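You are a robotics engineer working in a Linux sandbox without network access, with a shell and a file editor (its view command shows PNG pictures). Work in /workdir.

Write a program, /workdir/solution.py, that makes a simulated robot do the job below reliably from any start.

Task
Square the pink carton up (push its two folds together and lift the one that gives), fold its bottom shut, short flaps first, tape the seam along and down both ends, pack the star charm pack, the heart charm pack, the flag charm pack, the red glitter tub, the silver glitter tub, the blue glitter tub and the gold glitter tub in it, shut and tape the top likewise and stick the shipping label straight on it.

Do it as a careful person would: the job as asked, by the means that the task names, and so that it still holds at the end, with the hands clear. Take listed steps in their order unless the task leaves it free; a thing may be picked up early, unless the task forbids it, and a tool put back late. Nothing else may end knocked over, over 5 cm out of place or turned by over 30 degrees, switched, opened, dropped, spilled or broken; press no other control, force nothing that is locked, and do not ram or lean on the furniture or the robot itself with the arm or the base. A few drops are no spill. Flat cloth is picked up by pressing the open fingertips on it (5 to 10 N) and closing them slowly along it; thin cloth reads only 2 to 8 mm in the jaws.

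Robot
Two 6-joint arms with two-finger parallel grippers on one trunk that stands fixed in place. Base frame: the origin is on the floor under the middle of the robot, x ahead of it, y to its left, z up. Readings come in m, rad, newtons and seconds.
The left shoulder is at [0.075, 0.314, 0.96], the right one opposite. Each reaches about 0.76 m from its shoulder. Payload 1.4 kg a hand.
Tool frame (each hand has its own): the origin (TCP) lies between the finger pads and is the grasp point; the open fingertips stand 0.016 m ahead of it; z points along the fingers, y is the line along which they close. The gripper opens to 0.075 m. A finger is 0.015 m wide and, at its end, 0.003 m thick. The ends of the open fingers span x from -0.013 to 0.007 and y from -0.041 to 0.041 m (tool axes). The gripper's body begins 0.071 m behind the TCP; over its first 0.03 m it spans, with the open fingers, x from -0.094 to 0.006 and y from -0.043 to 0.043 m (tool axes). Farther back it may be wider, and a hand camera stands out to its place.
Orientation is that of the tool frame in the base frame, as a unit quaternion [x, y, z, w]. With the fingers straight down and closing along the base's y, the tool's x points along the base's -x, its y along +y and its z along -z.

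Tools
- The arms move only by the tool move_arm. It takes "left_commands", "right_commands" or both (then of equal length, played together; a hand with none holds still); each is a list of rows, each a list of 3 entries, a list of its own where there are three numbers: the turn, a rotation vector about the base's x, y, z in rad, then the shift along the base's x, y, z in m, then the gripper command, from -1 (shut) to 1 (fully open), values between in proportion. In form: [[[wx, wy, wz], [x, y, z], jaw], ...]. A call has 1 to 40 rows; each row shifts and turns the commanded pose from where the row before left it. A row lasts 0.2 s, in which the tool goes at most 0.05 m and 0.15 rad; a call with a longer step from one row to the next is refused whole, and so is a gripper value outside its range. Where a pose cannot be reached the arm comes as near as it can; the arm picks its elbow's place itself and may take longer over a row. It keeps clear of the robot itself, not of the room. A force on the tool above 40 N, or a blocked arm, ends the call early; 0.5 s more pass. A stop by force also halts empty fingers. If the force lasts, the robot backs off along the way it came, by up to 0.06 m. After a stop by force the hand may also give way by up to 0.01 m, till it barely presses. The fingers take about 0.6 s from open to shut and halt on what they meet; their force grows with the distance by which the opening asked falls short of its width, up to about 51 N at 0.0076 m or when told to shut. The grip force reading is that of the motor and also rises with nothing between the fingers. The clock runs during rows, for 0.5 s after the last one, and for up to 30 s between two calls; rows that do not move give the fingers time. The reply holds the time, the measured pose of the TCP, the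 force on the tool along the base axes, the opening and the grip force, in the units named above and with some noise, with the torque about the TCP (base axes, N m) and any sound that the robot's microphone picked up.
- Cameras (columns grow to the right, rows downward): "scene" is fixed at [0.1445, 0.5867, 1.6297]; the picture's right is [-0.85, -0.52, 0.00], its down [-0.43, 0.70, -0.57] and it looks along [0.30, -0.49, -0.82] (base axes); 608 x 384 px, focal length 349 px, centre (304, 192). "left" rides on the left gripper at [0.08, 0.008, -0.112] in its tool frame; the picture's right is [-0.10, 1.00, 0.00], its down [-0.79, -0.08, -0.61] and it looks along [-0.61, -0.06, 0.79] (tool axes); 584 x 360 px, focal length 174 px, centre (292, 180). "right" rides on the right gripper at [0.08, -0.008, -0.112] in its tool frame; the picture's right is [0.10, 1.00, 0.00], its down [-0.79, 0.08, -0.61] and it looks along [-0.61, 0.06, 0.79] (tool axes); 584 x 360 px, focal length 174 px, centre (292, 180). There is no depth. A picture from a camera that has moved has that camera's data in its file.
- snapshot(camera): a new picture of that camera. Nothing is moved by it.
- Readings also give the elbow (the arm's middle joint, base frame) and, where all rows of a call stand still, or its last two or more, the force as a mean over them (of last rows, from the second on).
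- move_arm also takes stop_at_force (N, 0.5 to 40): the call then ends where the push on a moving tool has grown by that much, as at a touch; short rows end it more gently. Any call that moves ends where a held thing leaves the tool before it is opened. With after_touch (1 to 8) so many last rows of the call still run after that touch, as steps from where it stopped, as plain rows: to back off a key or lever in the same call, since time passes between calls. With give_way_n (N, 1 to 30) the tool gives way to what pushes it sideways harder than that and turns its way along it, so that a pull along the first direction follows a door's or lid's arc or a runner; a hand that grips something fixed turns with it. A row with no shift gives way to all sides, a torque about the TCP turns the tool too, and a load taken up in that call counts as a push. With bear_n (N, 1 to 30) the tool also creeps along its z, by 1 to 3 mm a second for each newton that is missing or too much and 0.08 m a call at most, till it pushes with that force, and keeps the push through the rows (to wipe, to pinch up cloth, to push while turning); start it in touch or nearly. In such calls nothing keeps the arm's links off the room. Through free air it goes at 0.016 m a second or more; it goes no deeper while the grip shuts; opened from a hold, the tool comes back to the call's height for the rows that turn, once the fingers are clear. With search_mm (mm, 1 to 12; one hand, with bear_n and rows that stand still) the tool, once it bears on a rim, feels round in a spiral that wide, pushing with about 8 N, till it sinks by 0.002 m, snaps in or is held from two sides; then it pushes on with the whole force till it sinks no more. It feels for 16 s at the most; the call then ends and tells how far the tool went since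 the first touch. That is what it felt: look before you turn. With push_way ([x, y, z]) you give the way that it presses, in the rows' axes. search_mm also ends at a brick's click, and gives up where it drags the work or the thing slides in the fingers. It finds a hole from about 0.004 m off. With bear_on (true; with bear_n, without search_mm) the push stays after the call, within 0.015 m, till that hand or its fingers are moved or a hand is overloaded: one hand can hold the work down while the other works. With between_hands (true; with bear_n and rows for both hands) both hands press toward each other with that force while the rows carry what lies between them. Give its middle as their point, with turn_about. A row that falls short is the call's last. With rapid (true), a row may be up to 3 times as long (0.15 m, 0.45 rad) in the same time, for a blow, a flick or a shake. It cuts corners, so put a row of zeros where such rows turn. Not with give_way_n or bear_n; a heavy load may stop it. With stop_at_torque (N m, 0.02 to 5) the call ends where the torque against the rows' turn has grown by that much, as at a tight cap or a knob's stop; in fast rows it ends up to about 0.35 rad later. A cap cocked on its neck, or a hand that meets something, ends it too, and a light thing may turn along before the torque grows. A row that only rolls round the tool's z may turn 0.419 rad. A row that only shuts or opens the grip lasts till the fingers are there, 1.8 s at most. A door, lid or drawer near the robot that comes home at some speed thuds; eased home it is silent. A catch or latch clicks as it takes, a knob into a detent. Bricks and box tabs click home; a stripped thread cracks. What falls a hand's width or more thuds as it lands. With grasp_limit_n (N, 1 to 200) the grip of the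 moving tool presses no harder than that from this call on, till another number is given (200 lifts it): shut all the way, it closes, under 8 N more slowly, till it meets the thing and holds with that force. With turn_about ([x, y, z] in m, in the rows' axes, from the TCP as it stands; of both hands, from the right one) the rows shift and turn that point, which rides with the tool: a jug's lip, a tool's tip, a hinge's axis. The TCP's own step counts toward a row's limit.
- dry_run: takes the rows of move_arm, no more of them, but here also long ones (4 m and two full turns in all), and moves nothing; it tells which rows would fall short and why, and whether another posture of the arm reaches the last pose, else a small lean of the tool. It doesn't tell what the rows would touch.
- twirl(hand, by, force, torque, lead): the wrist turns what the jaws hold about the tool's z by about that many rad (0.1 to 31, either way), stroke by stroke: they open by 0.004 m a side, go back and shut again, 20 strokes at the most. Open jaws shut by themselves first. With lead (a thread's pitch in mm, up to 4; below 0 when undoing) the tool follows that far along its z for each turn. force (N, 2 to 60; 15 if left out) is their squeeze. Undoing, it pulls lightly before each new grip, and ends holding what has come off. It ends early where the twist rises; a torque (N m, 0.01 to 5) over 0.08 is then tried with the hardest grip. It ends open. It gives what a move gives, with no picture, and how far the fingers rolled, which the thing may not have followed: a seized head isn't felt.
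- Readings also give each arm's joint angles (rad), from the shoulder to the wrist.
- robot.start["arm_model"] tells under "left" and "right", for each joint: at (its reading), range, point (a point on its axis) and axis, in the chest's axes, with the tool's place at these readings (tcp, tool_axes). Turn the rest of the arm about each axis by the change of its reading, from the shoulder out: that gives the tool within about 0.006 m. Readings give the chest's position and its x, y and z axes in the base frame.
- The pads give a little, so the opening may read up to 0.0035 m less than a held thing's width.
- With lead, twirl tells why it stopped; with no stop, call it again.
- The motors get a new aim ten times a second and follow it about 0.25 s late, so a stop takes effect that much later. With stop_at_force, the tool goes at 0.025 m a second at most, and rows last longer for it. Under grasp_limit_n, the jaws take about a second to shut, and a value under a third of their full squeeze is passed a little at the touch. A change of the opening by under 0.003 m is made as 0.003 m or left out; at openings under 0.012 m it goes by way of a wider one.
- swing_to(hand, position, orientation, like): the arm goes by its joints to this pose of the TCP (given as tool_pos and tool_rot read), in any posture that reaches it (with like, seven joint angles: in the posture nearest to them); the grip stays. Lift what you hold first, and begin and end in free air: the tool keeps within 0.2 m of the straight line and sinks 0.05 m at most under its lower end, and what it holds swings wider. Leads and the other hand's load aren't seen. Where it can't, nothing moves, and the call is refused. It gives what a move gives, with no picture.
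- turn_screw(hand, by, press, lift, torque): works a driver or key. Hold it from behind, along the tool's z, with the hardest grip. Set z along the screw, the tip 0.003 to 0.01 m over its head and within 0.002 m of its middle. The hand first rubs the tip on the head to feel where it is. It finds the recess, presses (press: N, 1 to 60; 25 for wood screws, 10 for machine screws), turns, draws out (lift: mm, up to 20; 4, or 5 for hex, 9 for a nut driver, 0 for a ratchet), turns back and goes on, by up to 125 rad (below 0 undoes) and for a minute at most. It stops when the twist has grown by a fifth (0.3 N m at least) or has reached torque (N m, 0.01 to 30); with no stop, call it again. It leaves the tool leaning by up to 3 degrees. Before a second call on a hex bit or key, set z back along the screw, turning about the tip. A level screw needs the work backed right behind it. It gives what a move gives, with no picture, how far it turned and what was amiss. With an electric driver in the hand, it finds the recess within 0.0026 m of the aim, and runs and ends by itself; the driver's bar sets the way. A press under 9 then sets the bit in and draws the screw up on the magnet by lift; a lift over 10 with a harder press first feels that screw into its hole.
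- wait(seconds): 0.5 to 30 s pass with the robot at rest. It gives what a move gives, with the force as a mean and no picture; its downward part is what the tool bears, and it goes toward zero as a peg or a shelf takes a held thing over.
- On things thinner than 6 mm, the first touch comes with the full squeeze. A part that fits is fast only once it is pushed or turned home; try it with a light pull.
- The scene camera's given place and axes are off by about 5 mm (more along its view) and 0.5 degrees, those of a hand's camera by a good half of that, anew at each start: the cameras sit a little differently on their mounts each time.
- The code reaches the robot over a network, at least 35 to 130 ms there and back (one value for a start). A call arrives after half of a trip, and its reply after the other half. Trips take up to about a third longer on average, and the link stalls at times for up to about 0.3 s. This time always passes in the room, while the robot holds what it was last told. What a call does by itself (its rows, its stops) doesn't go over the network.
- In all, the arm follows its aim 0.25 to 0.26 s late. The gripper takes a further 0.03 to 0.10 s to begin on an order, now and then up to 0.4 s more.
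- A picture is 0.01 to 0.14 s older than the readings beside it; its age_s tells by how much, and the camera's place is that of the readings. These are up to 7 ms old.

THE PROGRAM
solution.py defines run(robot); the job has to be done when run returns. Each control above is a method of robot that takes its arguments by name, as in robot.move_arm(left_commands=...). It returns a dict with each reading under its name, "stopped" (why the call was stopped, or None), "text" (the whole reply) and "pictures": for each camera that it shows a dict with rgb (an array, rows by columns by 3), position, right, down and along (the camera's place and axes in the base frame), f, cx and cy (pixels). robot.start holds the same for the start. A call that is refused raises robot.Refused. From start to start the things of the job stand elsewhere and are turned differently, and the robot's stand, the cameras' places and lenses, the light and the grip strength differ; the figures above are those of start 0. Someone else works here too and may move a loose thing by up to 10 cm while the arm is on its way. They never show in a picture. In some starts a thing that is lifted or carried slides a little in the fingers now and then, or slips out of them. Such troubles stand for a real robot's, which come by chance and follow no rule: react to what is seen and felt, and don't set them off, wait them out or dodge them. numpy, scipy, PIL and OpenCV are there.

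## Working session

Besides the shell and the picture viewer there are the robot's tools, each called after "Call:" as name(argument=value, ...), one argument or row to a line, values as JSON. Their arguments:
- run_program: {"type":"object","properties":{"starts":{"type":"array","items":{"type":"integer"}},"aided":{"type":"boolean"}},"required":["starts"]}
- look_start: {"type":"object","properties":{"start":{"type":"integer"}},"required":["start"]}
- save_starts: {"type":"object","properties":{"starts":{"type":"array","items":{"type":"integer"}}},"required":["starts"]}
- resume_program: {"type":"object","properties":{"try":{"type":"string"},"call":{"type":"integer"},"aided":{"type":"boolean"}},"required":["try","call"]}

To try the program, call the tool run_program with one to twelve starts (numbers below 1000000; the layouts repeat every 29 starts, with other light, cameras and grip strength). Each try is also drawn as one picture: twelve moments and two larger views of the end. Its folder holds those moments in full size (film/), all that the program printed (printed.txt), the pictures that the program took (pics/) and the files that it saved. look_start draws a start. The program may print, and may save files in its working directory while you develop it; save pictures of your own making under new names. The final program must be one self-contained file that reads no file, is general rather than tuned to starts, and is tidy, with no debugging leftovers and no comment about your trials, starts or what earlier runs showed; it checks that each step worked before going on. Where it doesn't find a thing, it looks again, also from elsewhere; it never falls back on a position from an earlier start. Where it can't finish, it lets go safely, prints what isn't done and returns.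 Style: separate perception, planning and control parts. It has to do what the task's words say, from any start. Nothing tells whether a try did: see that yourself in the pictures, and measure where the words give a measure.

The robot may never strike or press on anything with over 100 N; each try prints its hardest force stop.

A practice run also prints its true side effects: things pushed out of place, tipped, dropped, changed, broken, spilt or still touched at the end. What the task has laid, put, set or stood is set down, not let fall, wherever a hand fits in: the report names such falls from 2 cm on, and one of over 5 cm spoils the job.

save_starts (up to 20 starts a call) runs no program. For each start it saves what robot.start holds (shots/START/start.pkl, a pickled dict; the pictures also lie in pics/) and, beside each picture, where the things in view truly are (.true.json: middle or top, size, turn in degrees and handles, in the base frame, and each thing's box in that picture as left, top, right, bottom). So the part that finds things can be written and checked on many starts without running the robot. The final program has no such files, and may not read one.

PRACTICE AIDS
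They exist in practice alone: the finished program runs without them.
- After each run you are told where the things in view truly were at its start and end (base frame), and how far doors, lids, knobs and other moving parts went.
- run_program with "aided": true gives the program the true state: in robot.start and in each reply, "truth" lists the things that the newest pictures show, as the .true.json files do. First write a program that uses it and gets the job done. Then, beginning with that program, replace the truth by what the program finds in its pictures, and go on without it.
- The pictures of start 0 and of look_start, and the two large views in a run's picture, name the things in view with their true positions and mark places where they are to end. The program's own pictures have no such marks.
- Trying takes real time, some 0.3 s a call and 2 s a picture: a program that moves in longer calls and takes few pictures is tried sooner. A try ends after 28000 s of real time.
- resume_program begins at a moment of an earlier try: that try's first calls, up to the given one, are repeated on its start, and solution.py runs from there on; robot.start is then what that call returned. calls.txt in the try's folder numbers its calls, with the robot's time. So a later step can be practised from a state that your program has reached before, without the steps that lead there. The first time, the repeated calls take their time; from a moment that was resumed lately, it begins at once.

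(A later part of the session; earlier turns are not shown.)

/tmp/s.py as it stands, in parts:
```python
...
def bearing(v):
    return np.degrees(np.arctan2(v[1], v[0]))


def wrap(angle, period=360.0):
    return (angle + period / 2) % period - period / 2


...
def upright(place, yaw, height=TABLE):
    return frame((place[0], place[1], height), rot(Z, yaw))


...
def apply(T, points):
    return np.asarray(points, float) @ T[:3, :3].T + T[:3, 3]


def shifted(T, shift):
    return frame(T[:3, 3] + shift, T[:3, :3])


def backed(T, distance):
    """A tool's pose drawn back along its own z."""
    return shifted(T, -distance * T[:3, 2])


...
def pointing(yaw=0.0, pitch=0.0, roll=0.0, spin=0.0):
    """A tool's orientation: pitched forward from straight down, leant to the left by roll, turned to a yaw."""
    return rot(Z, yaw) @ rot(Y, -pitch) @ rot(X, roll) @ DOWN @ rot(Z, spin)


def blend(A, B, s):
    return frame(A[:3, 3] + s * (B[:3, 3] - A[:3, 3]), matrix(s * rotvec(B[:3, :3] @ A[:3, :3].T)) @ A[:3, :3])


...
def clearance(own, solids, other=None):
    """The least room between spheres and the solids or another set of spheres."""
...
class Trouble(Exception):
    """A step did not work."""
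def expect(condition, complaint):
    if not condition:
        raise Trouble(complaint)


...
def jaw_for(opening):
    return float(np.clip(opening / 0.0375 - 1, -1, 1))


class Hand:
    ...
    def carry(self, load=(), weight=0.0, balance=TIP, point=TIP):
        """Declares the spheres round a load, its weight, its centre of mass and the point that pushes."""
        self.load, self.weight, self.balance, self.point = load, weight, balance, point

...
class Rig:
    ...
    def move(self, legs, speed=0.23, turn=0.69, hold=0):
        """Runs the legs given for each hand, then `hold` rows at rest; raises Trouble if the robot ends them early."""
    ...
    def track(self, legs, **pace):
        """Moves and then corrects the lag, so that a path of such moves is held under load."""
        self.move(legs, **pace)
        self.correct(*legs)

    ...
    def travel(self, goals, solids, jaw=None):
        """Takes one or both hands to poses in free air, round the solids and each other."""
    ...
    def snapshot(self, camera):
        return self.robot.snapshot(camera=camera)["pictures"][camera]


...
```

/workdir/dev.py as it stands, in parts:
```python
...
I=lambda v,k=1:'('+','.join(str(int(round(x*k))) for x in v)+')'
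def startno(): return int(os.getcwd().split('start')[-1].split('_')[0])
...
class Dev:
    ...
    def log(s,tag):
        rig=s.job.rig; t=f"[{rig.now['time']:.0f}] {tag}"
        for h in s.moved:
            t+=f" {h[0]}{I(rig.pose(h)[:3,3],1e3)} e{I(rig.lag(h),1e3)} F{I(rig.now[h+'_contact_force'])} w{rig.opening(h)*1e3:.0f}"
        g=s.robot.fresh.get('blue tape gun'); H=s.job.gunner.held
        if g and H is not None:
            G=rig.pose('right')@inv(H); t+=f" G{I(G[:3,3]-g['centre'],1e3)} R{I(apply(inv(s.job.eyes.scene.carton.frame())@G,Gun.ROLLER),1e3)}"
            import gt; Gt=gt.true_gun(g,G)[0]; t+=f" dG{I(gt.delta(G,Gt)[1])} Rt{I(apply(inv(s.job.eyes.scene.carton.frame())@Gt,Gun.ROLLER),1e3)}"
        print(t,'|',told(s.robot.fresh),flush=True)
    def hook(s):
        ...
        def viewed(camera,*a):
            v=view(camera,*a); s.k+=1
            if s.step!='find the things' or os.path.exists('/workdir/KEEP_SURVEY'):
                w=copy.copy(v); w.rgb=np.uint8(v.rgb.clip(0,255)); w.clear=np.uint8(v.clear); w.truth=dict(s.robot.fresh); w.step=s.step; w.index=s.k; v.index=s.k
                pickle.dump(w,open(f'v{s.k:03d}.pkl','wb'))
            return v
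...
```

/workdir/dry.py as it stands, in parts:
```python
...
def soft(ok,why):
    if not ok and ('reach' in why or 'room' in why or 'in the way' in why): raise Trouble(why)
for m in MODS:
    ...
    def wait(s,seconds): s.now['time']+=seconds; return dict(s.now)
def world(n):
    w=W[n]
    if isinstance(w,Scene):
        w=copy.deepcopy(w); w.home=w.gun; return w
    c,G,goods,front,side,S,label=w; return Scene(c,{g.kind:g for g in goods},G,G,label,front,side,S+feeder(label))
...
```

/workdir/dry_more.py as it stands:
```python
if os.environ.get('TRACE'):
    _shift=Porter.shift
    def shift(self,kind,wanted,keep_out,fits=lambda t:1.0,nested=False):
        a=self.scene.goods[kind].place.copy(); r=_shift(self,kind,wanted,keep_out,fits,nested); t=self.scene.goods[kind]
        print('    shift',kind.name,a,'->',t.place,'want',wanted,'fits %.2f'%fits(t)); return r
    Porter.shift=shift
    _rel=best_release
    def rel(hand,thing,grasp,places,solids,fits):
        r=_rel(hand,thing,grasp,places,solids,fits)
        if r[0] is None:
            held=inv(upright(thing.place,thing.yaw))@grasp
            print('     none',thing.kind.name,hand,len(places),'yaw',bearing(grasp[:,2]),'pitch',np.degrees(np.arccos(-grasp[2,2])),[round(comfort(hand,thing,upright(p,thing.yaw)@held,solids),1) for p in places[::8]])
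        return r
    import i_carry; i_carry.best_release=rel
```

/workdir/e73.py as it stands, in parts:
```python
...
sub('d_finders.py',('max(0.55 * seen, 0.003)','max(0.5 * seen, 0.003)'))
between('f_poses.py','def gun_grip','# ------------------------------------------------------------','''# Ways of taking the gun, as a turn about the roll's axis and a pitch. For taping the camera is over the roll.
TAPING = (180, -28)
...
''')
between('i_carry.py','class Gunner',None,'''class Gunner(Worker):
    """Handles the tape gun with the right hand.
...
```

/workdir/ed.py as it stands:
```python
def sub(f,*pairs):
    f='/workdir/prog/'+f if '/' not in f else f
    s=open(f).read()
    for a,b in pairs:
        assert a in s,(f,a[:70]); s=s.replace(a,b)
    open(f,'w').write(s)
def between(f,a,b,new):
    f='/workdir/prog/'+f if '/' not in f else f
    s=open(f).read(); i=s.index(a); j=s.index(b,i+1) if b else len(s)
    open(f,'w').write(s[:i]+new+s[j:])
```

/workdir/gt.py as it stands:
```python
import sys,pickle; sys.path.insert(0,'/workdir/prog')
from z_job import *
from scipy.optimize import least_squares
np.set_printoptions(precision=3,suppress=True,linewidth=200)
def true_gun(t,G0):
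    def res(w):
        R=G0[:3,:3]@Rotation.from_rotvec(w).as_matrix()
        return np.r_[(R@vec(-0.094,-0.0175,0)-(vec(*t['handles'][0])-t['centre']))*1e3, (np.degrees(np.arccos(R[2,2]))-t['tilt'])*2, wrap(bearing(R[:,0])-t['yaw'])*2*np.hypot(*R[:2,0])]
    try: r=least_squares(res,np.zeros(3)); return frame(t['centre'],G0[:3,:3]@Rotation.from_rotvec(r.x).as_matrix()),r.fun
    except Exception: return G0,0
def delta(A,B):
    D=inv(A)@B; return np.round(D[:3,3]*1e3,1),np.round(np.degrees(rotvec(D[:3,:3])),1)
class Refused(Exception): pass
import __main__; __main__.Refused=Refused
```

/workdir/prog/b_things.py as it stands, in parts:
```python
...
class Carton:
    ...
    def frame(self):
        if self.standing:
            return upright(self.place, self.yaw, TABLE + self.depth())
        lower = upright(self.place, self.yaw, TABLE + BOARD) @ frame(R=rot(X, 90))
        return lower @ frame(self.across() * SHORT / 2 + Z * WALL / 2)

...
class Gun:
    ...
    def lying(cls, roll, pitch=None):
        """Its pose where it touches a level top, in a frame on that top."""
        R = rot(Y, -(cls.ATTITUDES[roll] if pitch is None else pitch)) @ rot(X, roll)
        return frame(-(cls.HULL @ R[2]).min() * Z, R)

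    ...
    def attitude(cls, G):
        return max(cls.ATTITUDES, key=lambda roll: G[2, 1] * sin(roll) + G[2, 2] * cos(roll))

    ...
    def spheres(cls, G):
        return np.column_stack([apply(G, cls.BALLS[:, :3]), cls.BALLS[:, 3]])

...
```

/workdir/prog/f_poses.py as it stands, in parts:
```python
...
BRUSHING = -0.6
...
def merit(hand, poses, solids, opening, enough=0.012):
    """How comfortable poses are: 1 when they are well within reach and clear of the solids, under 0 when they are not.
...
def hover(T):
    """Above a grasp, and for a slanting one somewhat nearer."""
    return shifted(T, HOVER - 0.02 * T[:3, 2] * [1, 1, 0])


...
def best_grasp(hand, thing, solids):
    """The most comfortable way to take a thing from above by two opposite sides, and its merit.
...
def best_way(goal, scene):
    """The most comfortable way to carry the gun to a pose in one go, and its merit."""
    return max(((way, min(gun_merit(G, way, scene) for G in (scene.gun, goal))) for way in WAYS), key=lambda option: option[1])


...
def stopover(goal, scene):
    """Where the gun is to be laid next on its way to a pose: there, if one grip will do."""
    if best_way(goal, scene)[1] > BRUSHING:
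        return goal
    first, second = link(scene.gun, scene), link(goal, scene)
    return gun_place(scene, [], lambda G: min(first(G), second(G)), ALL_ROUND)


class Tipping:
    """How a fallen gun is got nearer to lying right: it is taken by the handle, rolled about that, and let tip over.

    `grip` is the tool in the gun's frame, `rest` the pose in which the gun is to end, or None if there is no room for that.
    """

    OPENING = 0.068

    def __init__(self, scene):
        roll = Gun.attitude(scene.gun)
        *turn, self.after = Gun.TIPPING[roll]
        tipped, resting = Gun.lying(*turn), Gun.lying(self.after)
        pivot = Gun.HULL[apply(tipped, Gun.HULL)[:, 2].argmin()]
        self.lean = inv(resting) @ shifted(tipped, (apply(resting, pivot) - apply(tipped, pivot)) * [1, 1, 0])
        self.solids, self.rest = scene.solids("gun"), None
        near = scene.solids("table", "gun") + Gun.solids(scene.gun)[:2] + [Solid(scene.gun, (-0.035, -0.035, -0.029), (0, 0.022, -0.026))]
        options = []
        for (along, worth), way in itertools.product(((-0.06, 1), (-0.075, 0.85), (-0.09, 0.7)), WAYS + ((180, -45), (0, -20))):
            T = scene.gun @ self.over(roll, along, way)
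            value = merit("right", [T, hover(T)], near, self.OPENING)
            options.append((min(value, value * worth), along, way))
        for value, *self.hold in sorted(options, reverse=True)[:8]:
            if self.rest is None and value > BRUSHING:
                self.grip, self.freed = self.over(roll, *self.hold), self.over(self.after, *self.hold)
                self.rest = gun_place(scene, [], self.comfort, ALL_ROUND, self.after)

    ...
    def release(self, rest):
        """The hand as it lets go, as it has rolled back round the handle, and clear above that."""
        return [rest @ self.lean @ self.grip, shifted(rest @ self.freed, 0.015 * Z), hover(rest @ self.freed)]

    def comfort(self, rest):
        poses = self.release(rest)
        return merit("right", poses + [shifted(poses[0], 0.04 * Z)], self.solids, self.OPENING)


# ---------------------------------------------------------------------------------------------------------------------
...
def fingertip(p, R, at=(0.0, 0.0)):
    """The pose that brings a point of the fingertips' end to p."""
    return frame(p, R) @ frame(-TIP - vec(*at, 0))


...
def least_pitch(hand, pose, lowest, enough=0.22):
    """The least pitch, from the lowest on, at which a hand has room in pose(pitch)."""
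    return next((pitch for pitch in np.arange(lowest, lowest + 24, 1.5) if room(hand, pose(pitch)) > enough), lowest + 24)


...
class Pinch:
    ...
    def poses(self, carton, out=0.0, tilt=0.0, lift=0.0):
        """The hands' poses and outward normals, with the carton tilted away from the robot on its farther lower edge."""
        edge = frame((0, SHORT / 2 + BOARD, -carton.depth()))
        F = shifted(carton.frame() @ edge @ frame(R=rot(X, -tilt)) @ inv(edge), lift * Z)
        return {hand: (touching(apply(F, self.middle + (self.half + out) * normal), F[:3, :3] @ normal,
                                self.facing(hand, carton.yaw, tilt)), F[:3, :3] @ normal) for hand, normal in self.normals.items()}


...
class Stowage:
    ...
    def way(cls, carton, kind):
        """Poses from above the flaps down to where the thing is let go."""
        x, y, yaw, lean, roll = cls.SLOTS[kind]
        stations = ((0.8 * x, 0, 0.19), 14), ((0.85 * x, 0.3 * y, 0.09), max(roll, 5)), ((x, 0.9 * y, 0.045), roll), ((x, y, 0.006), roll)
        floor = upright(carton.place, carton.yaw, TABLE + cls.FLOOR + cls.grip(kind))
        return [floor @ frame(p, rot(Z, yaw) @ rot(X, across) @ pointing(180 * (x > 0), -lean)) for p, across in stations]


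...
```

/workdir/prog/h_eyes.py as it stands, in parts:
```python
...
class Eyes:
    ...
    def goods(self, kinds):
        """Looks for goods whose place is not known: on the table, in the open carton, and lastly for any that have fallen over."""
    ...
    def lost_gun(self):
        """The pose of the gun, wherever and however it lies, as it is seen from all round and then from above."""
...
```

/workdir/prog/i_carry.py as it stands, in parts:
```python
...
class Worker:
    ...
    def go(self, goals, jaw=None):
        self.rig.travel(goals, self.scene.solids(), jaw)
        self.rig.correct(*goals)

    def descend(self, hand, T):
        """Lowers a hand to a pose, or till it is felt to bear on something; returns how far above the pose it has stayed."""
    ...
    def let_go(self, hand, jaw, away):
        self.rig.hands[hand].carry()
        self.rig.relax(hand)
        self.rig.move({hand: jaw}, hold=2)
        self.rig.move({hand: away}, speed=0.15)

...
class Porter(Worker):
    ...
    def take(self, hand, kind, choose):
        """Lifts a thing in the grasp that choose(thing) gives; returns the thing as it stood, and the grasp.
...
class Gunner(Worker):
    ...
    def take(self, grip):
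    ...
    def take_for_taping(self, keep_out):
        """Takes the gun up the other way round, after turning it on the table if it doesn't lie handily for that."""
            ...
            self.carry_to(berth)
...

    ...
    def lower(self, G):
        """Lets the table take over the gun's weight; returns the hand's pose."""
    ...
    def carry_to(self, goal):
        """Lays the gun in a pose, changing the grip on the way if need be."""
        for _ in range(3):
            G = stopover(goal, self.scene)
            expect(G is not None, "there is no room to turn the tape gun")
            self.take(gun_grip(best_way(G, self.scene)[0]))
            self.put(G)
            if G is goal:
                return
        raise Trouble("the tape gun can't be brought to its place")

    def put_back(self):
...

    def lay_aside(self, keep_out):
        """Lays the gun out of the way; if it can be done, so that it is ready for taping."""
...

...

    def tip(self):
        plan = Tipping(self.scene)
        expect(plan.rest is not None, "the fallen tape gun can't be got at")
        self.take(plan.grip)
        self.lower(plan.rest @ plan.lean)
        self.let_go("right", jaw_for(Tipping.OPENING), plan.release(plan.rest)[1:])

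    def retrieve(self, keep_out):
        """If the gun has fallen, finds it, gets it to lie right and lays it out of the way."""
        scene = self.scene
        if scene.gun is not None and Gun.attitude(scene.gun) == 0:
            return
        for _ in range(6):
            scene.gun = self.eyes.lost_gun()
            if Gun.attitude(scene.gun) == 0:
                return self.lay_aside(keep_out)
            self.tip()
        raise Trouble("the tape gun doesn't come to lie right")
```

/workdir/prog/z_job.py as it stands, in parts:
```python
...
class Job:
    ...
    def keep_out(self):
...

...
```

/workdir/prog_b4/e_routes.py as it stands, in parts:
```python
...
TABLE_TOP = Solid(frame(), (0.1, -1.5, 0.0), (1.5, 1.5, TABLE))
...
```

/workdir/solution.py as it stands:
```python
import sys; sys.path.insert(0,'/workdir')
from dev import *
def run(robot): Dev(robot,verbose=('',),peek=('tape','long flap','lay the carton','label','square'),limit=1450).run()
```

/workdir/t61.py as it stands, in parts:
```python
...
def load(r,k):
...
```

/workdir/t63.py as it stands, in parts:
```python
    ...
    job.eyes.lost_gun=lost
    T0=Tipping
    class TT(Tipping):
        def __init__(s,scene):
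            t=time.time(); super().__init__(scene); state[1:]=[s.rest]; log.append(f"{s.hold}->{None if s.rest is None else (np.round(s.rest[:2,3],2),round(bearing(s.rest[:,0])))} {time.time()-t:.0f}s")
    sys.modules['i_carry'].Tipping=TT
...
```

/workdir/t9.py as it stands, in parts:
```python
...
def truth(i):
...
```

```bash
cd /workdir; sed -i "s/or 'in the way' in why)/or 'in the way' in why or 'got at' in why or 'brought' in why)/" dry.py; export OMP_NUM_THREADS=1; (timeout 500 python3 t63.py 0 > /tmp/a0.txt 2>&1 &); timeout 500 python3 t63.py 1 > /tmp/a1.txt 2>&1; sleep 5; cut -c1-230 /tmp/a0.txt /tmp/a1.txt | sed 's/array//g'
```

```text
0 180 [ 0.35 -0.42] 149 TROUBLE the fallen tape gun can't be got at ['retrieve:318', 'tip:304', 'soft:10'] cpu 1 [-0.06, (0, 51)]->None 1s []
0 -90 [ 0.46 -0.44] 16 ok 30+13 cpu 1 [-0.09, (0, 28)]->(([ 0.46, -0.45]), 15) 0s []
0 90 [ 0.52 -0.41] -179 TROUBLE the fallen tape gun can't be got at ['retrieve:318', 'tip:304', 'soft:10'] cpu 0 [-0.075, (0, -20)]->None 0s []
0 0 [ 0.38 -0.4 ] 15 ok 14+13 cpu 1 []
4 180 [ 0.35 -0.55] -170 ok 56+15 cpu 2 [-0.09, (180, -10)]->(([ 0.37, -0.48]), 180) 0s [-0.075, (180, -10)]->(([ 0.37, -0.48]), -120) 0s ['carton 0.006@lower:258/r30']
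4 -90 [ 0.32 -0.47] 53 ok 45+14 cpu 2 [-0.075, (180, -28)]->(([ 0.37, -0.48]), -105) 0s []
4 90 [ 0.41 -0.57] 179 TROUBLE the fallen tape gun can't be got at ['retrieve:318', 'tip:304', 'soft:10'] cpu 0 [-0.09, (0, -20)]->None 0s []
4 0 [ 0.42 -0.56] -131 ok 21+15 cpu 1 []
7 180 [ 0.41 -0.52] -68 ok 50+13 cpu 2 [-0.09, (0, 42)]->(([ 0.46, -0.65]), -30) 1s [-0.09, (0, 28)]->(([ 0.46, -0.64]), -15) 0s []
7 -90 [ 0.37 -0.39] 156 ok 32+19 cpu 2 [-0.09, (180, -10)]->(([ 0.35, -0.41]), 135) 0s ['carton 0.001@lower:258/r19']
7 90 [ 0.34 -0.5 ] -64 ok 34+13 cpu 3 [-0.09, (0, 15)]->(([ 0.33, -0.51]), -75) 1s []
7 0 [ 0.39 -0.58] -39 ok 15+13 cpu 1 []
10 180 [ 0.41 -0.41] 103 ok 59+13 cpu 3 [-0.075, (0, -20)]->(([ 0.54, -0.57]), -90) 1s [-0.06, (0, 51)]->(([ 0.54, -0.56]), 0) 0s ['clutter -0.015@lower:261/r19', 'room r 0.020@let_go:42']
10 -90 [ 0.44 -0.39] -159 ok 39+14 cpu 2 [-0.075, (0, -20)]->(([ 0.45, -0.48]), -105) 0s ['carton 0.001@take:207/r11']
10 90 [ 0.55 -0.62] -161 TROUBLE the fallen tape gun can't be got at ['retrieve:318', 'tip:304', 'soft:10'] cpu 0 [-0.075, (180, 15)]->None 0s []
10 0 [ 0.43 -0.37] -49 ok 17+13 cpu 1 []
19 180 [ 0.41 -0.48] 154 ok 58+13 cpu 2 [-0.09, (0, 28)]->(([ 0.47, -0.7 ]), -105) 0s [-0.075, (180, -45)]->(([ 0.47, -0.68]), -105) 0s ['room r 0.020@let_go:42']
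19 -90 [ 0.48 -0.37] 0 ok 31+14 cpu 1 [-0.075, (0, 0)]->(([ 0.45, -0.39]), 15) 0s []
19 90 [ 0.47 -0.48] 178 TROUBLE the fallen tape gun can't be got at ['retrieve:318', 'tip:304', 'soft:10'] cpu 0 [-0.075, (0, -20)]->None 0s []
19 0 [ 0.57 -0.54] 93 TROUBLE the right hand can't reach where it has to go ['retrieve:317', 'lay_aside:296', 'carry_to:278'] cpu 1 []
24 180 [ 0.53 -0.51] 103 TROUBLE the fallen tape gun can't be got at ['retrieve:318', 'tip:304', 'soft:10'] cpu 0 [-0.075, (180, 15)]->None 0s []
24 -90 [ 0.52 -0.44] 76 ok 48+16 cpu 2 [-0.075, (0, -20)]->(([ 0.52, -0.48]), -120) 0s []
24 90 [ 0.47 -0.36] 140 TROUBLE the fallen tape gun can't be got at ['retrieve:318', 'tip:304', 'soft:10'] cpu 0 [-0.06, (0, -20)]->None 0s []
24 0 [ 0.59 -0.53] -96 ok 37+19 cpu 2 ['room r 0.040@lower:258']
2 180 [ 0.4  -0.55] 155 ok 57+14 cpu 2 [-0.075, (180, -10)]->(([ 0.37, -0.5 ]), 180) 0s [-0.075, (0, -20)]->(([ 0.38, -0.5 ]), -120) 0s []
2 -90 [ 0.31 -0.44] 41 ok 36+14 cpu 2 [-0.09, (0, 15)]->(([ 0.34, -0.47]), -75) 0s []
2 90 [ 0.44 -0.52] 154 TROUBLE the fallen tape gun can't be got at ['retrieve:318', 'tip:304', 'soft:10'] cpu 0 [-0.06, (180, -10)]->None 0s []
2 0 [ 0.36 -0.55] 168 ok 17+19 cpu 1 []
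18 180 [ 0.4  -0.49] 19 ok 49+13 cpu 2 [-0.075, (0, 15)]->(([ 0.53, -0.5 ]), -15) 0s [-0.09, (0, 15)]->(([ 0.53, -0.5 ]), -15) 0s []
18 -90 [ 0.5 -0.5] -76 ok 33+13 cpu 1 [-0.06, (0, 0)]->(([ 0.49, -0.49]), -30) 0s ['carton 0.005@take:207/r7']
18 90 [ 0.53 -0.57] 19 ok 32+13 cpu 2 [-0.075, (0, 42)]->(([ 0.52, -0.55]), 15) 1s ['clutter 0.001@descend:25/r17']
18 0 [ 0.42 -0.38] -164 ok 20+19 cpu 1 ['carton -0.003@take:207/r11']
25 180 [ 0.45 -0.55] 119 ok 58+14 cpu 2 [-0.075, (0, -20)]->(([ 0.37, -0.5 ]), 180) 0s [-0.075, (0, -20)]->(([ 0.38, -0.5 ]), -120) 0s []
25 -90 [ 0.3  -0.57] -152 ok 32+18 cpu 1 [-0.075, (0, -20)]->(([ 0.31, -0.58]), 120) 0s []
25 90 [ 0.42 -0.6 ] 73 TROUBLE the fallen tape gun can't be got at ['retrieve:318', 'tip:304', 'soft:10'] cpu 0 [-0.075, (0, 0)]->None 0s []
1 180 [ 0.57 -0.59] -28 ok 49+13 cpu 2 [-0.09, (0, 42)]->(([ 0.58, -0.61]), -30) 1s [-0.09, (0, 51)]->(([ 0.58, -0.62]), -15) 0s []
1 -90 [ 0.55 -0.56] 18 ok 34+14 cpu 1 [-0.09, (0, 51)]->(([ 0.55, -0.56]), -60) 0s []
1 90 [ 0.4  -0.44] 14 ok 30+14 cpu 3 [-0.075, (0, 42)]->(([ 0.4 , -0.44]), 30) 1s ['clutter -0.004@descend:25/r7']
1 0 [ 0.46 -0.42] -71 ok 18+14 cpu 1 []
6 180 [ 0.38 -0.65] -35 ok 50+13 cpu 3 [-0.09, (0, 28)]->(([ 0.48, -0.63]), -30) 1s [-0.09, (0, 28)]->(([ 0.48, -0.58]), 0) 0s []
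6 -90 [ 0.34 -0.61] 90 TROUBLE the fallen tape gun can't be got at ['retrieve:318', 'tip:304', 'soft:10'] cpu 0 [-0.075, (0, 15)]->None 0s []
6 90 [ 0.35 -0.53] 173 TROUBLE the fallen tape gun can't be got at ['retrieve:318', 'tip:304', 'soft:10'] cpu 0 [-0.06, (0, 42)]->None 0s []
6 0 [ 0.35 -0.64] 169 ok 18+18 cpu 1 []
8 180 [ 0.53 -0.66] 44 TROUBLE the fallen tape gun can't be got at ['retrieve:318', 'tip:304', 'soft:10'] cpu 0 [-0.09, (0, 15)]->None 0s []
8 -90 [ 0.58 -0.49] 150 TROUBLE the fallen tape gun can't be got at ['retrieve:318', 'tip:304', 'soft:10'] cpu 0 [-0.075, (180, 15)]->None 0s []
8 90 [ 0.44 -0.51] -15 ok 30+14 cpu 3 [-0.09, (0, 51)]->(([ 0.44, -0.52]), 30) 1s []
8 0 [ 0.45 -0.48] 127 ok 17+19 cpu 1 []
14 180 [ 0.51 -0.61] 122 TROUBLE the fallen tape gun can't be got at ['retrieve:318', 'tip:304', 'soft:10'] cpu 0 [-0.09, (0, -20)]->None 0s []
14 -90 [ 0.49 -0.52] 91 TROUBLE the fallen tape gun can't be got at ['retrieve:318', 'tip:304', 'soft:10'] cpu 0 [-0.075, (180, 15)]->None 0s []
14 90 [ 0.54 -0.63] 109 TROUBLE the fallen tape gun can't be got at ['retrieve:318', 'tip:304', 'soft:10'] cpu 0 [-0.075, (180, 15)]->None 0s []
14 0 [ 0.43 -0.67] 128 TROUBLE the right hand can't reach where it has to go ['retrieve:317', 'lay_aside:296', 'carry_to:278'] cpu 0 []
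20 180 [ 0.45 -0.7 ] 52 TROUBLE the fallen tape gun can't be got at ['retrieve:318', 'tip:304', 'soft:10'] cpu 0 [-0.075, (180, 15)]->None 0s []
20 -90 [ 0.43 -0.48] 110 TROUBLE the fallen tape gun can't be got at ['retrieve:318', 'tip:304', 'soft:10'] cpu 0 [-0.075, (0, 15)]->None 0s []
20 90 [ 0.58 -0.65] -6 ok 30+13 cpu 2 [-0.09, (0, 28)]->(([ 0.58, -0.64]), 0) 1s []
20 0 [ 0.4  -0.46] 151 ok 18+19 cpu 1 []
28 180 [ 0.39 -0.43] -104 ok 56+14 cpu 2 [-0.06, (0, -20)]->(([ 0.49, -0.59]), -90) 0s [-0.09, (0, 15)]->(([ 0.49, -0.6 ]), -15) 0s ['clutter 0.002@lower:261/r19', 'room r 0.020@let_go:42', 'carton 0.006@lower:258/r24']
28 -90 [ 0.5  -0.68] 117 TROUBLE the fallen tape gun can't be got at ['retrieve:318', 'tip:304', 'soft:10'] cpu 0 [-0.075, (180, 15)]->None 0s []
28 90 [ 0.38 -0.57] -66 ok 33+14 cpu 2 [-0.09, (0, 28)]->(([ 0.38, -0.58]), 30) 1s []
28 0 [ 0.48 -0.64] -37 ok 15+13 cpu 1 []
16 180 [ 0.4  -0.61] -28 ok 48+13 cpu 2 [-0.09, (0, 28)]->(([ 0.56, -0.61]), -30) 1s [-0.09, (0, 42)]->(([ 0.56, -0.58]), 0) 0s []
16 -90 [ 0.42 -0.48] -43 ok 32+14 cpu 1 [-0.075, (0, 0)]->(([ 0.42, -0.48]), 0) 0s []
16 90 [ 0.54 -0.47] -25 ok 33+15 cpu 2 [-0.09, (0, 28)]->(([ 0.54, -0.47]), -30) 1s []
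16 0 [ 0.56 -0.48] 112 TROUBLE the right hand can't reach where it has to go ['retrieve:317', 'lay_aside:296', 'carry_to:278'] cpu 0 []
22 180 [ 0.46 -0.51] -109 ok 57+14 cpu 3 [-0.075, (0, 15)]->(([ 0.54, -0.57]), -90) 1s [-0.06, (0, 51)]->(([ 0.54, -0.58]), 0) 0s ['clutter -0.015@lower:261/r19', 'room r 0.020@let_go:42']
22 -90 [ 0.58 -0.61] -88 ok 34+14 cpu 2 [-0.09, (0, 28)]->(([ 0.56, -0.58]), 0) 0s []
22 90 [ 0.41 -0.61] 95 TROUBLE the fallen tape gun can't be got at ['retrieve:318', 'tip:304', 'soft:10'] cpu 0 [-0.06, (0, 0)]->None 0s []
22 0 [ 0.47 -0.47] -16 ok 15+14 cpu 1 []
27 180 [ 0.5  -0.54] -48 ok 48+13 cpu 2 [-0.09, (0, 42)]->(([ 0.56, -0.61]), -30) 1s [-0.09, (0, 42)]->(([ 0.56, -0.6 ]), -15) 0s []
27 -90 [ 0.45 -0.63] -78 ok 34+14 cpu 1 [-0.09, (0, 51)]->(([ 0.46, -0.62]), -15) 0s []
27 90 [ 0.49 -0.59] 28 ok 38+14 cpu 2 [-0.075, (180, -10)]->(([ 0.5, -0.6]), 30) 1s []
27 0 [ 0.62 -0.43] 105 TROUBLE the right hand can't reach where it has to go ['retrieve:317', 'lay_aside:296', 'carry_to:278'] cpu 0 []
```

```bash
cd /workdir; cat > e74.py <<'E'
from ed import *
sub('f_poses.py',('''class Tipping:
''','''def swinging(scene):
    """The arc on which the right hand's shut fingertips best swing the gun's handle round toward the robot, and its merit."""
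    def behind(point):
        def pose(pitch):
            return fingertip((*point[:2], TABLE + 0.011), pointing(bearing(point - ARMS["right"].base), pitch))

        return pose(least_pitch("right", lambda pitch: hover(pose(pitch)), 26, 0.15))

    G, solids, options = scene.gun, scene.solids("table", "gun"), []
    hub, nearer = apply(G, Gun.HUB), -np.sign(wrap(bearing(G[:, 0]) + 30))
    for (sense, worth), along, angle in itertools.product(((nearer, 1), (-nearer, 0.3)), (-0.12, -0.09), (64, 48, 32)):
        turned = [frame(hub, rot(Z, sense * part)) @ frame(-hub) @ G for part in range(-16, angle + 1, 16)]
        arc = [behind(apply(H, (along, Gun.GRIP[1], 0))) for H in turned]
        value = min(merit("right", arc + [hover(arc[0])], solids, 0), *(clearance(Gun.spheres(H)[3:], solids) / 0.012 + 0.4 for H in turned[2:]))
        options.append((arc, min(value, value * worth * angle / 64)))
    return max(options, key=lambda option: option[1])


class Tipping:
'''),('''        self.solids, self.rest = scene.solids("gun"), None
''','''        self.solids, self.rest = scene.solids("table", "gun"), None
'''),('''        poses = self.release(rest)
        return merit("right", poses + [shifted(poses[0], 0.04 * Z)], self.solids, self.OPENING)
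''','''        poses = self.release(rest)
        value = merit("right", poses + [shifted(poses[0], 0.04 * Z), blend(*poses[:2], 0.5)], self.solids + [TABLE_TOP], self.OPENING)
        return value if value < 0.1 else min(value, clearance(Gun.spheres(rest @ self.lean), self.solids) / 0.02)
'''))
sub('i_carry.py',('''        for _ in range(3):
            G = stopover(goal, self.scene)
''','''        for _ in range(6):
            if best_way(self.scene.gun, self.scene)[1] < BRUSHING:
                self.swing()
                continue
            G = stopover(goal, self.scene)
'''))
between('i_carry.py','    def tip(self)',None,'''    def swing(self):
        """Draws the handle of a gun that can't be taken as it lies round toward the robot."""
        arc, value = swinging(self.scene)
        expect(value > BRUSHING, "the tape gun can't be got at")
        self.go({"right": hover(arc[0])}, SHUT)
        self.descend("right", arc[0])
        for T in arc[1:]:
            self.rig.track({"right": T}, speed=0.08)
        self.let_go("right", SHUT, [blend(*arc[-2:], 0.6), hover(blend(*arc[-2:], 0.6))])
        self.scene.gun = self.eyes.lost_gun()

    def tip(self, plan):
        self.take(plan.grip)
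        self.lower(plan.rest @ plan.lean)
        self.let_go("right", jaw_for(Tipping.OPENING), plan.release(plan.rest)[1:])
        self.scene.gun = self.eyes.lost_gun()

    def retrieve(self, keep_out):
        """If the gun has fallen, finds it, gets it to lie right and lays it out of the way."""
        scene = self.scene
        if scene.gun is not None and Gun.attitude(scene.gun) == 0:
            return
        scene.gun = self.eyes.lost_gun()
        for _ in range(8):
            if Gun.attitude(scene.gun) == 0:
                return self.lay_aside(keep_out)
            plan = Tipping(scene)
            if plan.rest is None:
                self.swing()
            else:
                self.tip(plan)
        raise Trouble("the tape gun doesn't come to lie right")
''')
sub('/workdir/t63.py',('''    T0=Tipping
''','''    def sw(scene):
        arc,v=swinging(scene); G=scene.gun; hub=apply(G,Gun.HUB); a=wrap(bearing(apply(arc[-1],TIP)-hub)-bearing(apply(arc[1],TIP)-hub))
        state[1:]=[frame(hub,rot(Z,a))@frame(-hub)@G]; log.append(f'swing {a:.0f} {v:.2f}'); return arc,v
    sys.modules['i_carry'].swinging=sw
'''),('''log.append(f"{s.hold}->{None if s.rest is None else (np.round(s.rest[:2,3],2),round(bearing(s.rest[:,0])))} {time.time()-t:.0f}s")''','''log.append(f"{s.hold}" if s.rest is not None else '-')'''))
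E
python3 e74.py; export OMP_NUM_THREADS=1; (timeout 500 python3 t63.py 0 > /tmp/a0.txt 2>&1 &); timeout 500 python3 t63.py 1 > /tmp/a1.txt 2>&1; sleep 15; cut -c1-230 /tmp/a0.txt /tmp/a1.txt | grep "swing\|TROU\|Error\|@"
```

```text
0 180 [ 0.35 -0.42] 149 TROUBLE the tape gun doesn't come to lie right ['retrieve:336'] cpu 16 - swing -48 0.75 - swing 64 0.01 - swing 32 0.50 - swing -64 0.13 - swing -32 0.50 - swing 64 0.01 - swing 32 0.50 - swing -64 0.13 ['c
0 90 [ 0.52 -0.41] -179 ok 63+13 cpu 3 - swing -64 0.30 - swing -64 1.00 [-0.075, (0, 28)] []
4 180 [ 0.35 -0.55] -170 ok 56+15 cpu 3 [-0.09, (180, -10)] [-0.075, (180, -10)] ['carton 0.006@lower:258/r30']
4 90 [ 0.41 -0.57] 179 ok 54+14 cpu 4 - swing 64 1.00 [-0.075, (180, -28)] []
7 -90 [ 0.37 -0.39] 156 ok 32+19 cpu 2 [-0.09, (180, -10)] ['carton 0.001@lower:258/r19']
10 180 [ 0.41 -0.41] 103 TROUBLE the tape gun can't be got at ['retrieve:333', 'swing:308', 'soft:10'] cpu 5 - swing -48 0.70 - swing 64 -0.98 []
10 -90 [ 0.44 -0.39] -159 ok 39+14 cpu 2 [-0.075, (0, -20)] ['carton 0.001@take:207/r11']
10 90 [ 0.55 -0.62] -161 TROUBLE the tape gun can't be got at ['retrieve:333', 'swing:308', 'soft:10'] cpu 0 - swing 64 -10.04 []
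19 90 [ 0.47 -0.48] 178 ok 58+14 cpu 3 - swing 64 1.00 - swing 64 1.00 [-0.09, (0, 28)] []
19 0 [ 0.57 -0.54] 93 ok 29+13 cpu 1 swing -64 0.55 []
24 180 [ 0.53 -0.51] 103 ok 75+14 cpu 3 - swing -64 1.00 [-0.075, (180, -45)] [-0.09, (0, 51)] []
24 90 [ 0.47 -0.36] 140 ok 51+15 cpu 3 - swing -64 1.00 [-0.09, (0, 15)] ['carton -0.035@lower:258/r19']
24 0 [ 0.59 -0.53] -96 ok 29+14 cpu 1 swing 64 1.00 []
2 90 [ 0.44 -0.52] 154 ok 59+13 cpu 3 - swing 64 0.99 - swing 64 1.00 [-0.09, (0, 28)] []
18 -90 [ 0.5 -0.5] -76 ok 33+13 cpu 1 [-0.06, (0, 0)] ['carton 0.005@take:207/r7']
18 90 [ 0.53 -0.57] 19 ok 32+13 cpu 3 [-0.075, (0, 42)] ['clutter 0.001@descend:25/r17']
18 0 [ 0.42 -0.38] -164 ok 20+19 cpu 2 ['carton -0.003@take:207/r11']
1 90 [ 0.4  -0.44] 14 ok 30+14 cpu 3 [-0.075, (0, 42)] ['clutter -0.004@descend:25/r7']
6 -90 [ 0.34 -0.61] 90 ok 47+18 cpu 2 - swing -48 0.70 [-0.075, (0, 0)] []
6 90 [ 0.35 -0.53] 173 ok 49+19 cpu 3 - swing 64 1.00 [-0.075, (0, 15)] []
8 180 [ 0.53 -0.66] 44 ok 62+13 cpu 3 - swing -64 0.91 [-0.09, (0, 42)] [-0.09, (0, 42)] []
8 -90 [ 0.58 -0.49] 150 TROUBLE the tape gun can't be got at ['retrieve:333', 'swing:308', 'soft:10'] cpu 1 - swing 64 0.34 - swing 32 0.29 - swing -64 -0.88 []
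14 180 [ 0.51 -0.61] 122 ok 74+13 cpu 3 - swing -64 0.66 [-0.06, (0, 15)] [-0.075, (180, -45)] []
14 -90 [ 0.49 -0.52] 91 ok 60+15 cpu 2 - swing -64 1.00 [-0.075, (180, -45)] ['carton -0.002@lower:258/r19']
14 90 [ 0.54 -0.63] 109 TROUBLE the tape gun can't be got at ['retrieve:333', 'swing:308', 'soft:10'] cpu 0 - swing -64 -10.63 []
14 0 [ 0.43 -0.67] 128 ok 41+14 cpu 1 swing -64 0.70 swing -64 1.00 []
20 180 [ 0.45 -0.7 ] 52 ok 62+13 cpu 3 - swing -64 1.00 [-0.09, (0, 42)] [-0.09, (0, 42)] []
20 -90 [ 0.43 -0.48] 110 ok 58+14 cpu 2 - swing -64 1.00 [-0.06, (180, -45)] []
28 180 [ 0.39 -0.43] -104 ok 62+14 cpu 4 - swing 32 0.48 [-0.075, (0, 15)] [-0.09, (0, 42)] ['carton 0.006@lower:258/r7']
28 -90 [ 0.5  -0.68] 117 TROUBLE the tape gun can't be got at ['retrieve:333', 'swing:308', 'soft:10'] cpu 0 - swing -64 -10.67 []
16 0 [ 0.56 -0.48] 112 ok 29+15 cpu 1 swing -64 0.66 []
22 90 [ 0.41 -0.61] 95 TROUBLE the tape gun can't be got at ['retrieve:333', 'swing:308', 'soft:10'] cpu 0 - swing -64 -0.67 []
27 0 [ 0.62 -0.43] 105 ok 31+16 cpu 2 swing -64 0.10 ['clutter -0.032@take:222/r19']
```

```bash
cd /workdir; cat > probe_gun.py <<'E'
import sys; sys.path.insert(0,'/workdir')
from dev import *
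def run(robot):
    d=Dev(robot,verbose=('retrieve','peel'),peek=('retrieve',),limit=330); job=d.job; g=job.gunner; rig=job.rig
    rng=np.random.default_rng(startno())
    def drop(rolls):
        sc=job.eyes.scene
        g.take_for_taping(job.keep_out())
        for k in range(3000):
            roll=rng.choice(rolls); G=upright((sc.front+rng.uniform(0.12,0.22),rng.uniform(-0.62,-0.48)),rng.uniform(-180,180),TABLE+rng.uniform(0.03,0.06))@Gun.lying(roll,rng.uniform(-15,15))
            T=G@g.held
            if merit('right',[T,backed(T,0.06)],sc.solids(),0.075)>0.3 and clearance(Gun.spheres(G),sc.solids('table'))>0.03: break
        print('DROP',k,roll,I(G[:3,3],1e3),round(bearing(G[:,0])))
        g.go({'right':T}); rig.hands['right'].carry(); g.held=None
        rig.move({'right':OPEN},hold=3); rig.move({'right':backed(T,0.06)},hold=3)
    def report():
        job.rig.travel(REST,job.eyes.scene.solids()); d.robot.snapshot(camera='scene'); t=d.robot.truth['blue tape gun']; print('GUN',t['centre'],t['yaw'],t['tilt'],'home',I(job.eyes.scene.home[:3,3],1e3),round(bearing(job.eyes.scene.home[:,0])))
    def retrieve(): g.retrieve(job.keep_out()); report()
    sets=[(-130,-120,120,130),(-90,90,-75,75)]; k=startno()%2
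    d.run(steps=[('find the things',job.eyes.survey),('aside',job.gun_aside),('drop 1',lambda:drop(sets[k])),('retrieve 1',retrieve),('drop 2',lambda:drop(sets[1-k])),('retrieve 2',retrieve),
       ('back',lambda:(g.put_back(),report())),('peel',job.labeller.peel)])
E
cp solution.py stub.py; cp probe_gun.py solution.py; python3 -c "import solution"; OMP_NUM_THREADS=1 python3 dry.py 0 & OMP_NUM_THREADS=1 python3 dry.py 7; wait
```

```text
Traceback (most recent call last):
  File "/workdir/dry.py", line 86, in <module>
    try: job.persist(step) if FAULT else step()
                                         ~~~~^^
  File "/workdir/prog/z_job.py", line 63, in make_room
    self.porter.make_room(self.keep_out())
    ~~~~~~~~~~~~~~~~~~~~~^^^^^^^^^^^^^^^^^
  File "/workdir/prog/i_carry.py", line 184, in make_room
    thing = scene.goods[kind]
            ~~~~~~~~~~~^^^^^^
KeyError: Kind(name='red glitter tub', height=0.036, half=0.02, shape=<function disc at 0x7f98f5ea2200>, zones=((0.0165, 0.02, 'rim'), (0.023, 0.028, 'not rim'), (0.009, 0.015, 'red'), (0.0165, 0.02, 'grey'), (0.021, 0.026, 'not red')), symmetry=0.0)
Traceback (most recent call last):
  File "/workdir/dry.py", line 86, in <module>
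    try: job.persist(step) if FAULT else step()
                                         ~~~~^^
  File "/workdir/prog/z_job.py", line 63, in make_room
    self.porter.make_room(self.keep_out())
    ~~~~~~~~~~~~~~~~~~~~~^^^^^^^^^^^^^^^^^
  File "/workdir/prog/i_carry.py", line 184, in make_room
    thing = scene.goods[kind]
            ~~~~~~~~~~~^^^^^^
KeyError: Kind(name='red glitter tub', height=0.036, half=0.02, shape=<function disc at 0x7f7a8a136200>, zones=((0.0165, 0.02, 'rim'), (0.023, 0.028, 'not rim'), (0.009, 0.015, 'red'), (0.0165, 0.02, 'grey'), (0.021, 0.026, 'not red')), symmetry=0.0)
```

```bash
cd /workdir; python3 - <<'E'
from ed import *
sub('/workdir/dry.py',('def world(n):\n','''def world(n):
    w=world0(n); K={k.name:k for k in GOODS}; w.goods={K[k.name]:replace(t,kind=K[k.name]) for k,t in w.goods.items()}; return w
def world0(n):
'''))
E
cat > t64.py <<'E'
from dry import *
import glob
from gt import Refused
for n in W:
    sc=world(n); print(n,[round(max(best_grasp(h,t,STAND+sc.clutter)[1] for h in HANDS),2) for t in sc.goods.values()])
for f in sorted(glob.glob('runs/061*/ck_01*')):
    sc=pickle.load(open(f,'rb'))['scene']; print(f[5:17],[float(round(max(best_grasp(h,t,STAND+sc.clutter)[1] for h in HANDS),2)) for t in sc.goods.values()])
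E
export OMP_NUM_THREADS=1; python3 t64.py | sed 's/np.float64//g' & python3 dry.py 0 7; wait
```

```text
0 [(1.0), (1.0), (1.0), (1.0), (1.0), (0.96), (0.95)]
1 [(0.93), (1.0), (0.95), (1.0), (1.0), (0.95), (1.0)]
4 [(1.0), (1.0), (0.94), (1.0), (1.0), (1.0), (1.0)]
6 [(0.86), (1.0), (1.0), (1.0), (1.0), (1.0), (0.96)]
7 [(0.93), (1.0), (1.0), (1.0), (1.0), (1.0), (1.0)]
8 [(1.0), (1.0), (1.0), (0.8), (1.0), (0.95), (0.95)]
10 [(0.77), (1.0), (1.0), (0.98), (1.0), (0.71), (1.0)]
14 [(0.48), (1.0), (1.0), (1.0), (0.95), (0.86), (1.0)]
19 [(1.0), (1.0), (0.76), (1.0), (1.0), (1.0), (1.0)]
20 [(1.0), (0.26), (0.95), (1.0), (1.0), (1.0), (1.0)]
24 [(1.0), (-0.27), (0.9), (1.0), (1.0), (0.94), (1.0)]
28 [(0.99), (1.0), (0.49), (1.0), (1.0), (1.0), (1.0)]
2 [(1.0), (1.0), (1.0), (0.98), (1.0), (1.0), (0.99)]
16 [(1.0), (0.95), (1.0), (1.0), (1.0), (0.95), (0.99)]
18 [(1.0), (0.96), (0.98), (1.0), (1.0), (1.0), (1.0)]
22 [(1.0), (1.0), (0.86), (1.0), (1.0), (1.0), (1.0)]
25 [(1.0), (0.86), (0.96), (1.0), (1.0), (1.0), (1.0)]
27 [(1.0), (1.0), (0.93), (0.9), (1.0), (1.0), (0.95)]
061_start11/ [1.0, 1.0, 0.96, 1.0, 1.0, 1.0, 1.0]
061_start12/ [1.0, 1.0, 0.92, 0.96, 1.0, 1.0, 1.0]
061_start13/ [1.0, 1.0, 0.95, 1.0, 0.94, 1.0, 1.0]
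061_start15/ [1.0, 1.0, -1.07, 0.95, 1.0, 1.0, 0.96]
061_start17/ [1.0, 0.97, 0.81, 1.0, 1.0, 1.0, 1.0]
061_start18/ [1.0, 0.96, 0.97, 1.0, 1.0, 1.0, 1.0]
061_start21/ [1.0, 1.0, 0.93, 1.0, 1.0, 1.0, 1.0]
061_start23/ [1.0, 0.98, 0.91, 1.0, 0.75, 0.84, 1.0]
061_start24/ [1.0, -0.27, 0.9, 1.0, 1.0, 0.94, 1.0]
061_start26/ [0.94, 1.0, 1.0, 1.0, 1.0, 1.0, 1.0]
061_start5/c [1.0, 1.0, 1.0, 1.0, 1.0, 1.0, 0.95]
061_start6/c [0.9, 1.0, 1.0, 1.0, 1.0, 0.95, 1.0]
0
shfrsbg
t=955 cpu=31
   square the carton up: clutter 0.001@touch_down:191/l1
   fold the bottom's short flaps: arms -0.009@fold_short_flaps:140
   fold the bottom's long flaps: arms 0.009@fold_long_flaps:205
   tape the bottom: things -0.007@let_go:41, arms 0.012@lay_strip:124
   fold the top's short flaps: arms -0.008@fold_short_flaps:140
   tape the top: things -0.007@let_go:41, arms 0.011@lay_strip:124
   stick the label on: clutter -0.012@peel:32/l8
7
shfrsbg
t=917 cpu=42
   square the carton up: things -0.009@square:65
   fold the bottom's short flaps: arms -0.009@fold_short_flaps:140
   fold the bottom's long flaps: arms 0.010@fold_long_flaps:205
   tape the bottom: things -0.007@let_go:41, arms 0.012@lay_strip:124
   lay the carton on its side: clutter 0.003@close:21/l7
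   pack 1 of the goods: clutter -0.004@set_down:105/l7
   fold the top's short flaps: arms -0.008@fold_short_flaps:140
   tape the top: things -0.007@let_go:41, arms 0.011@lay_strip:124
   stick the label on: clutter -0.012@peel:32/l8
```

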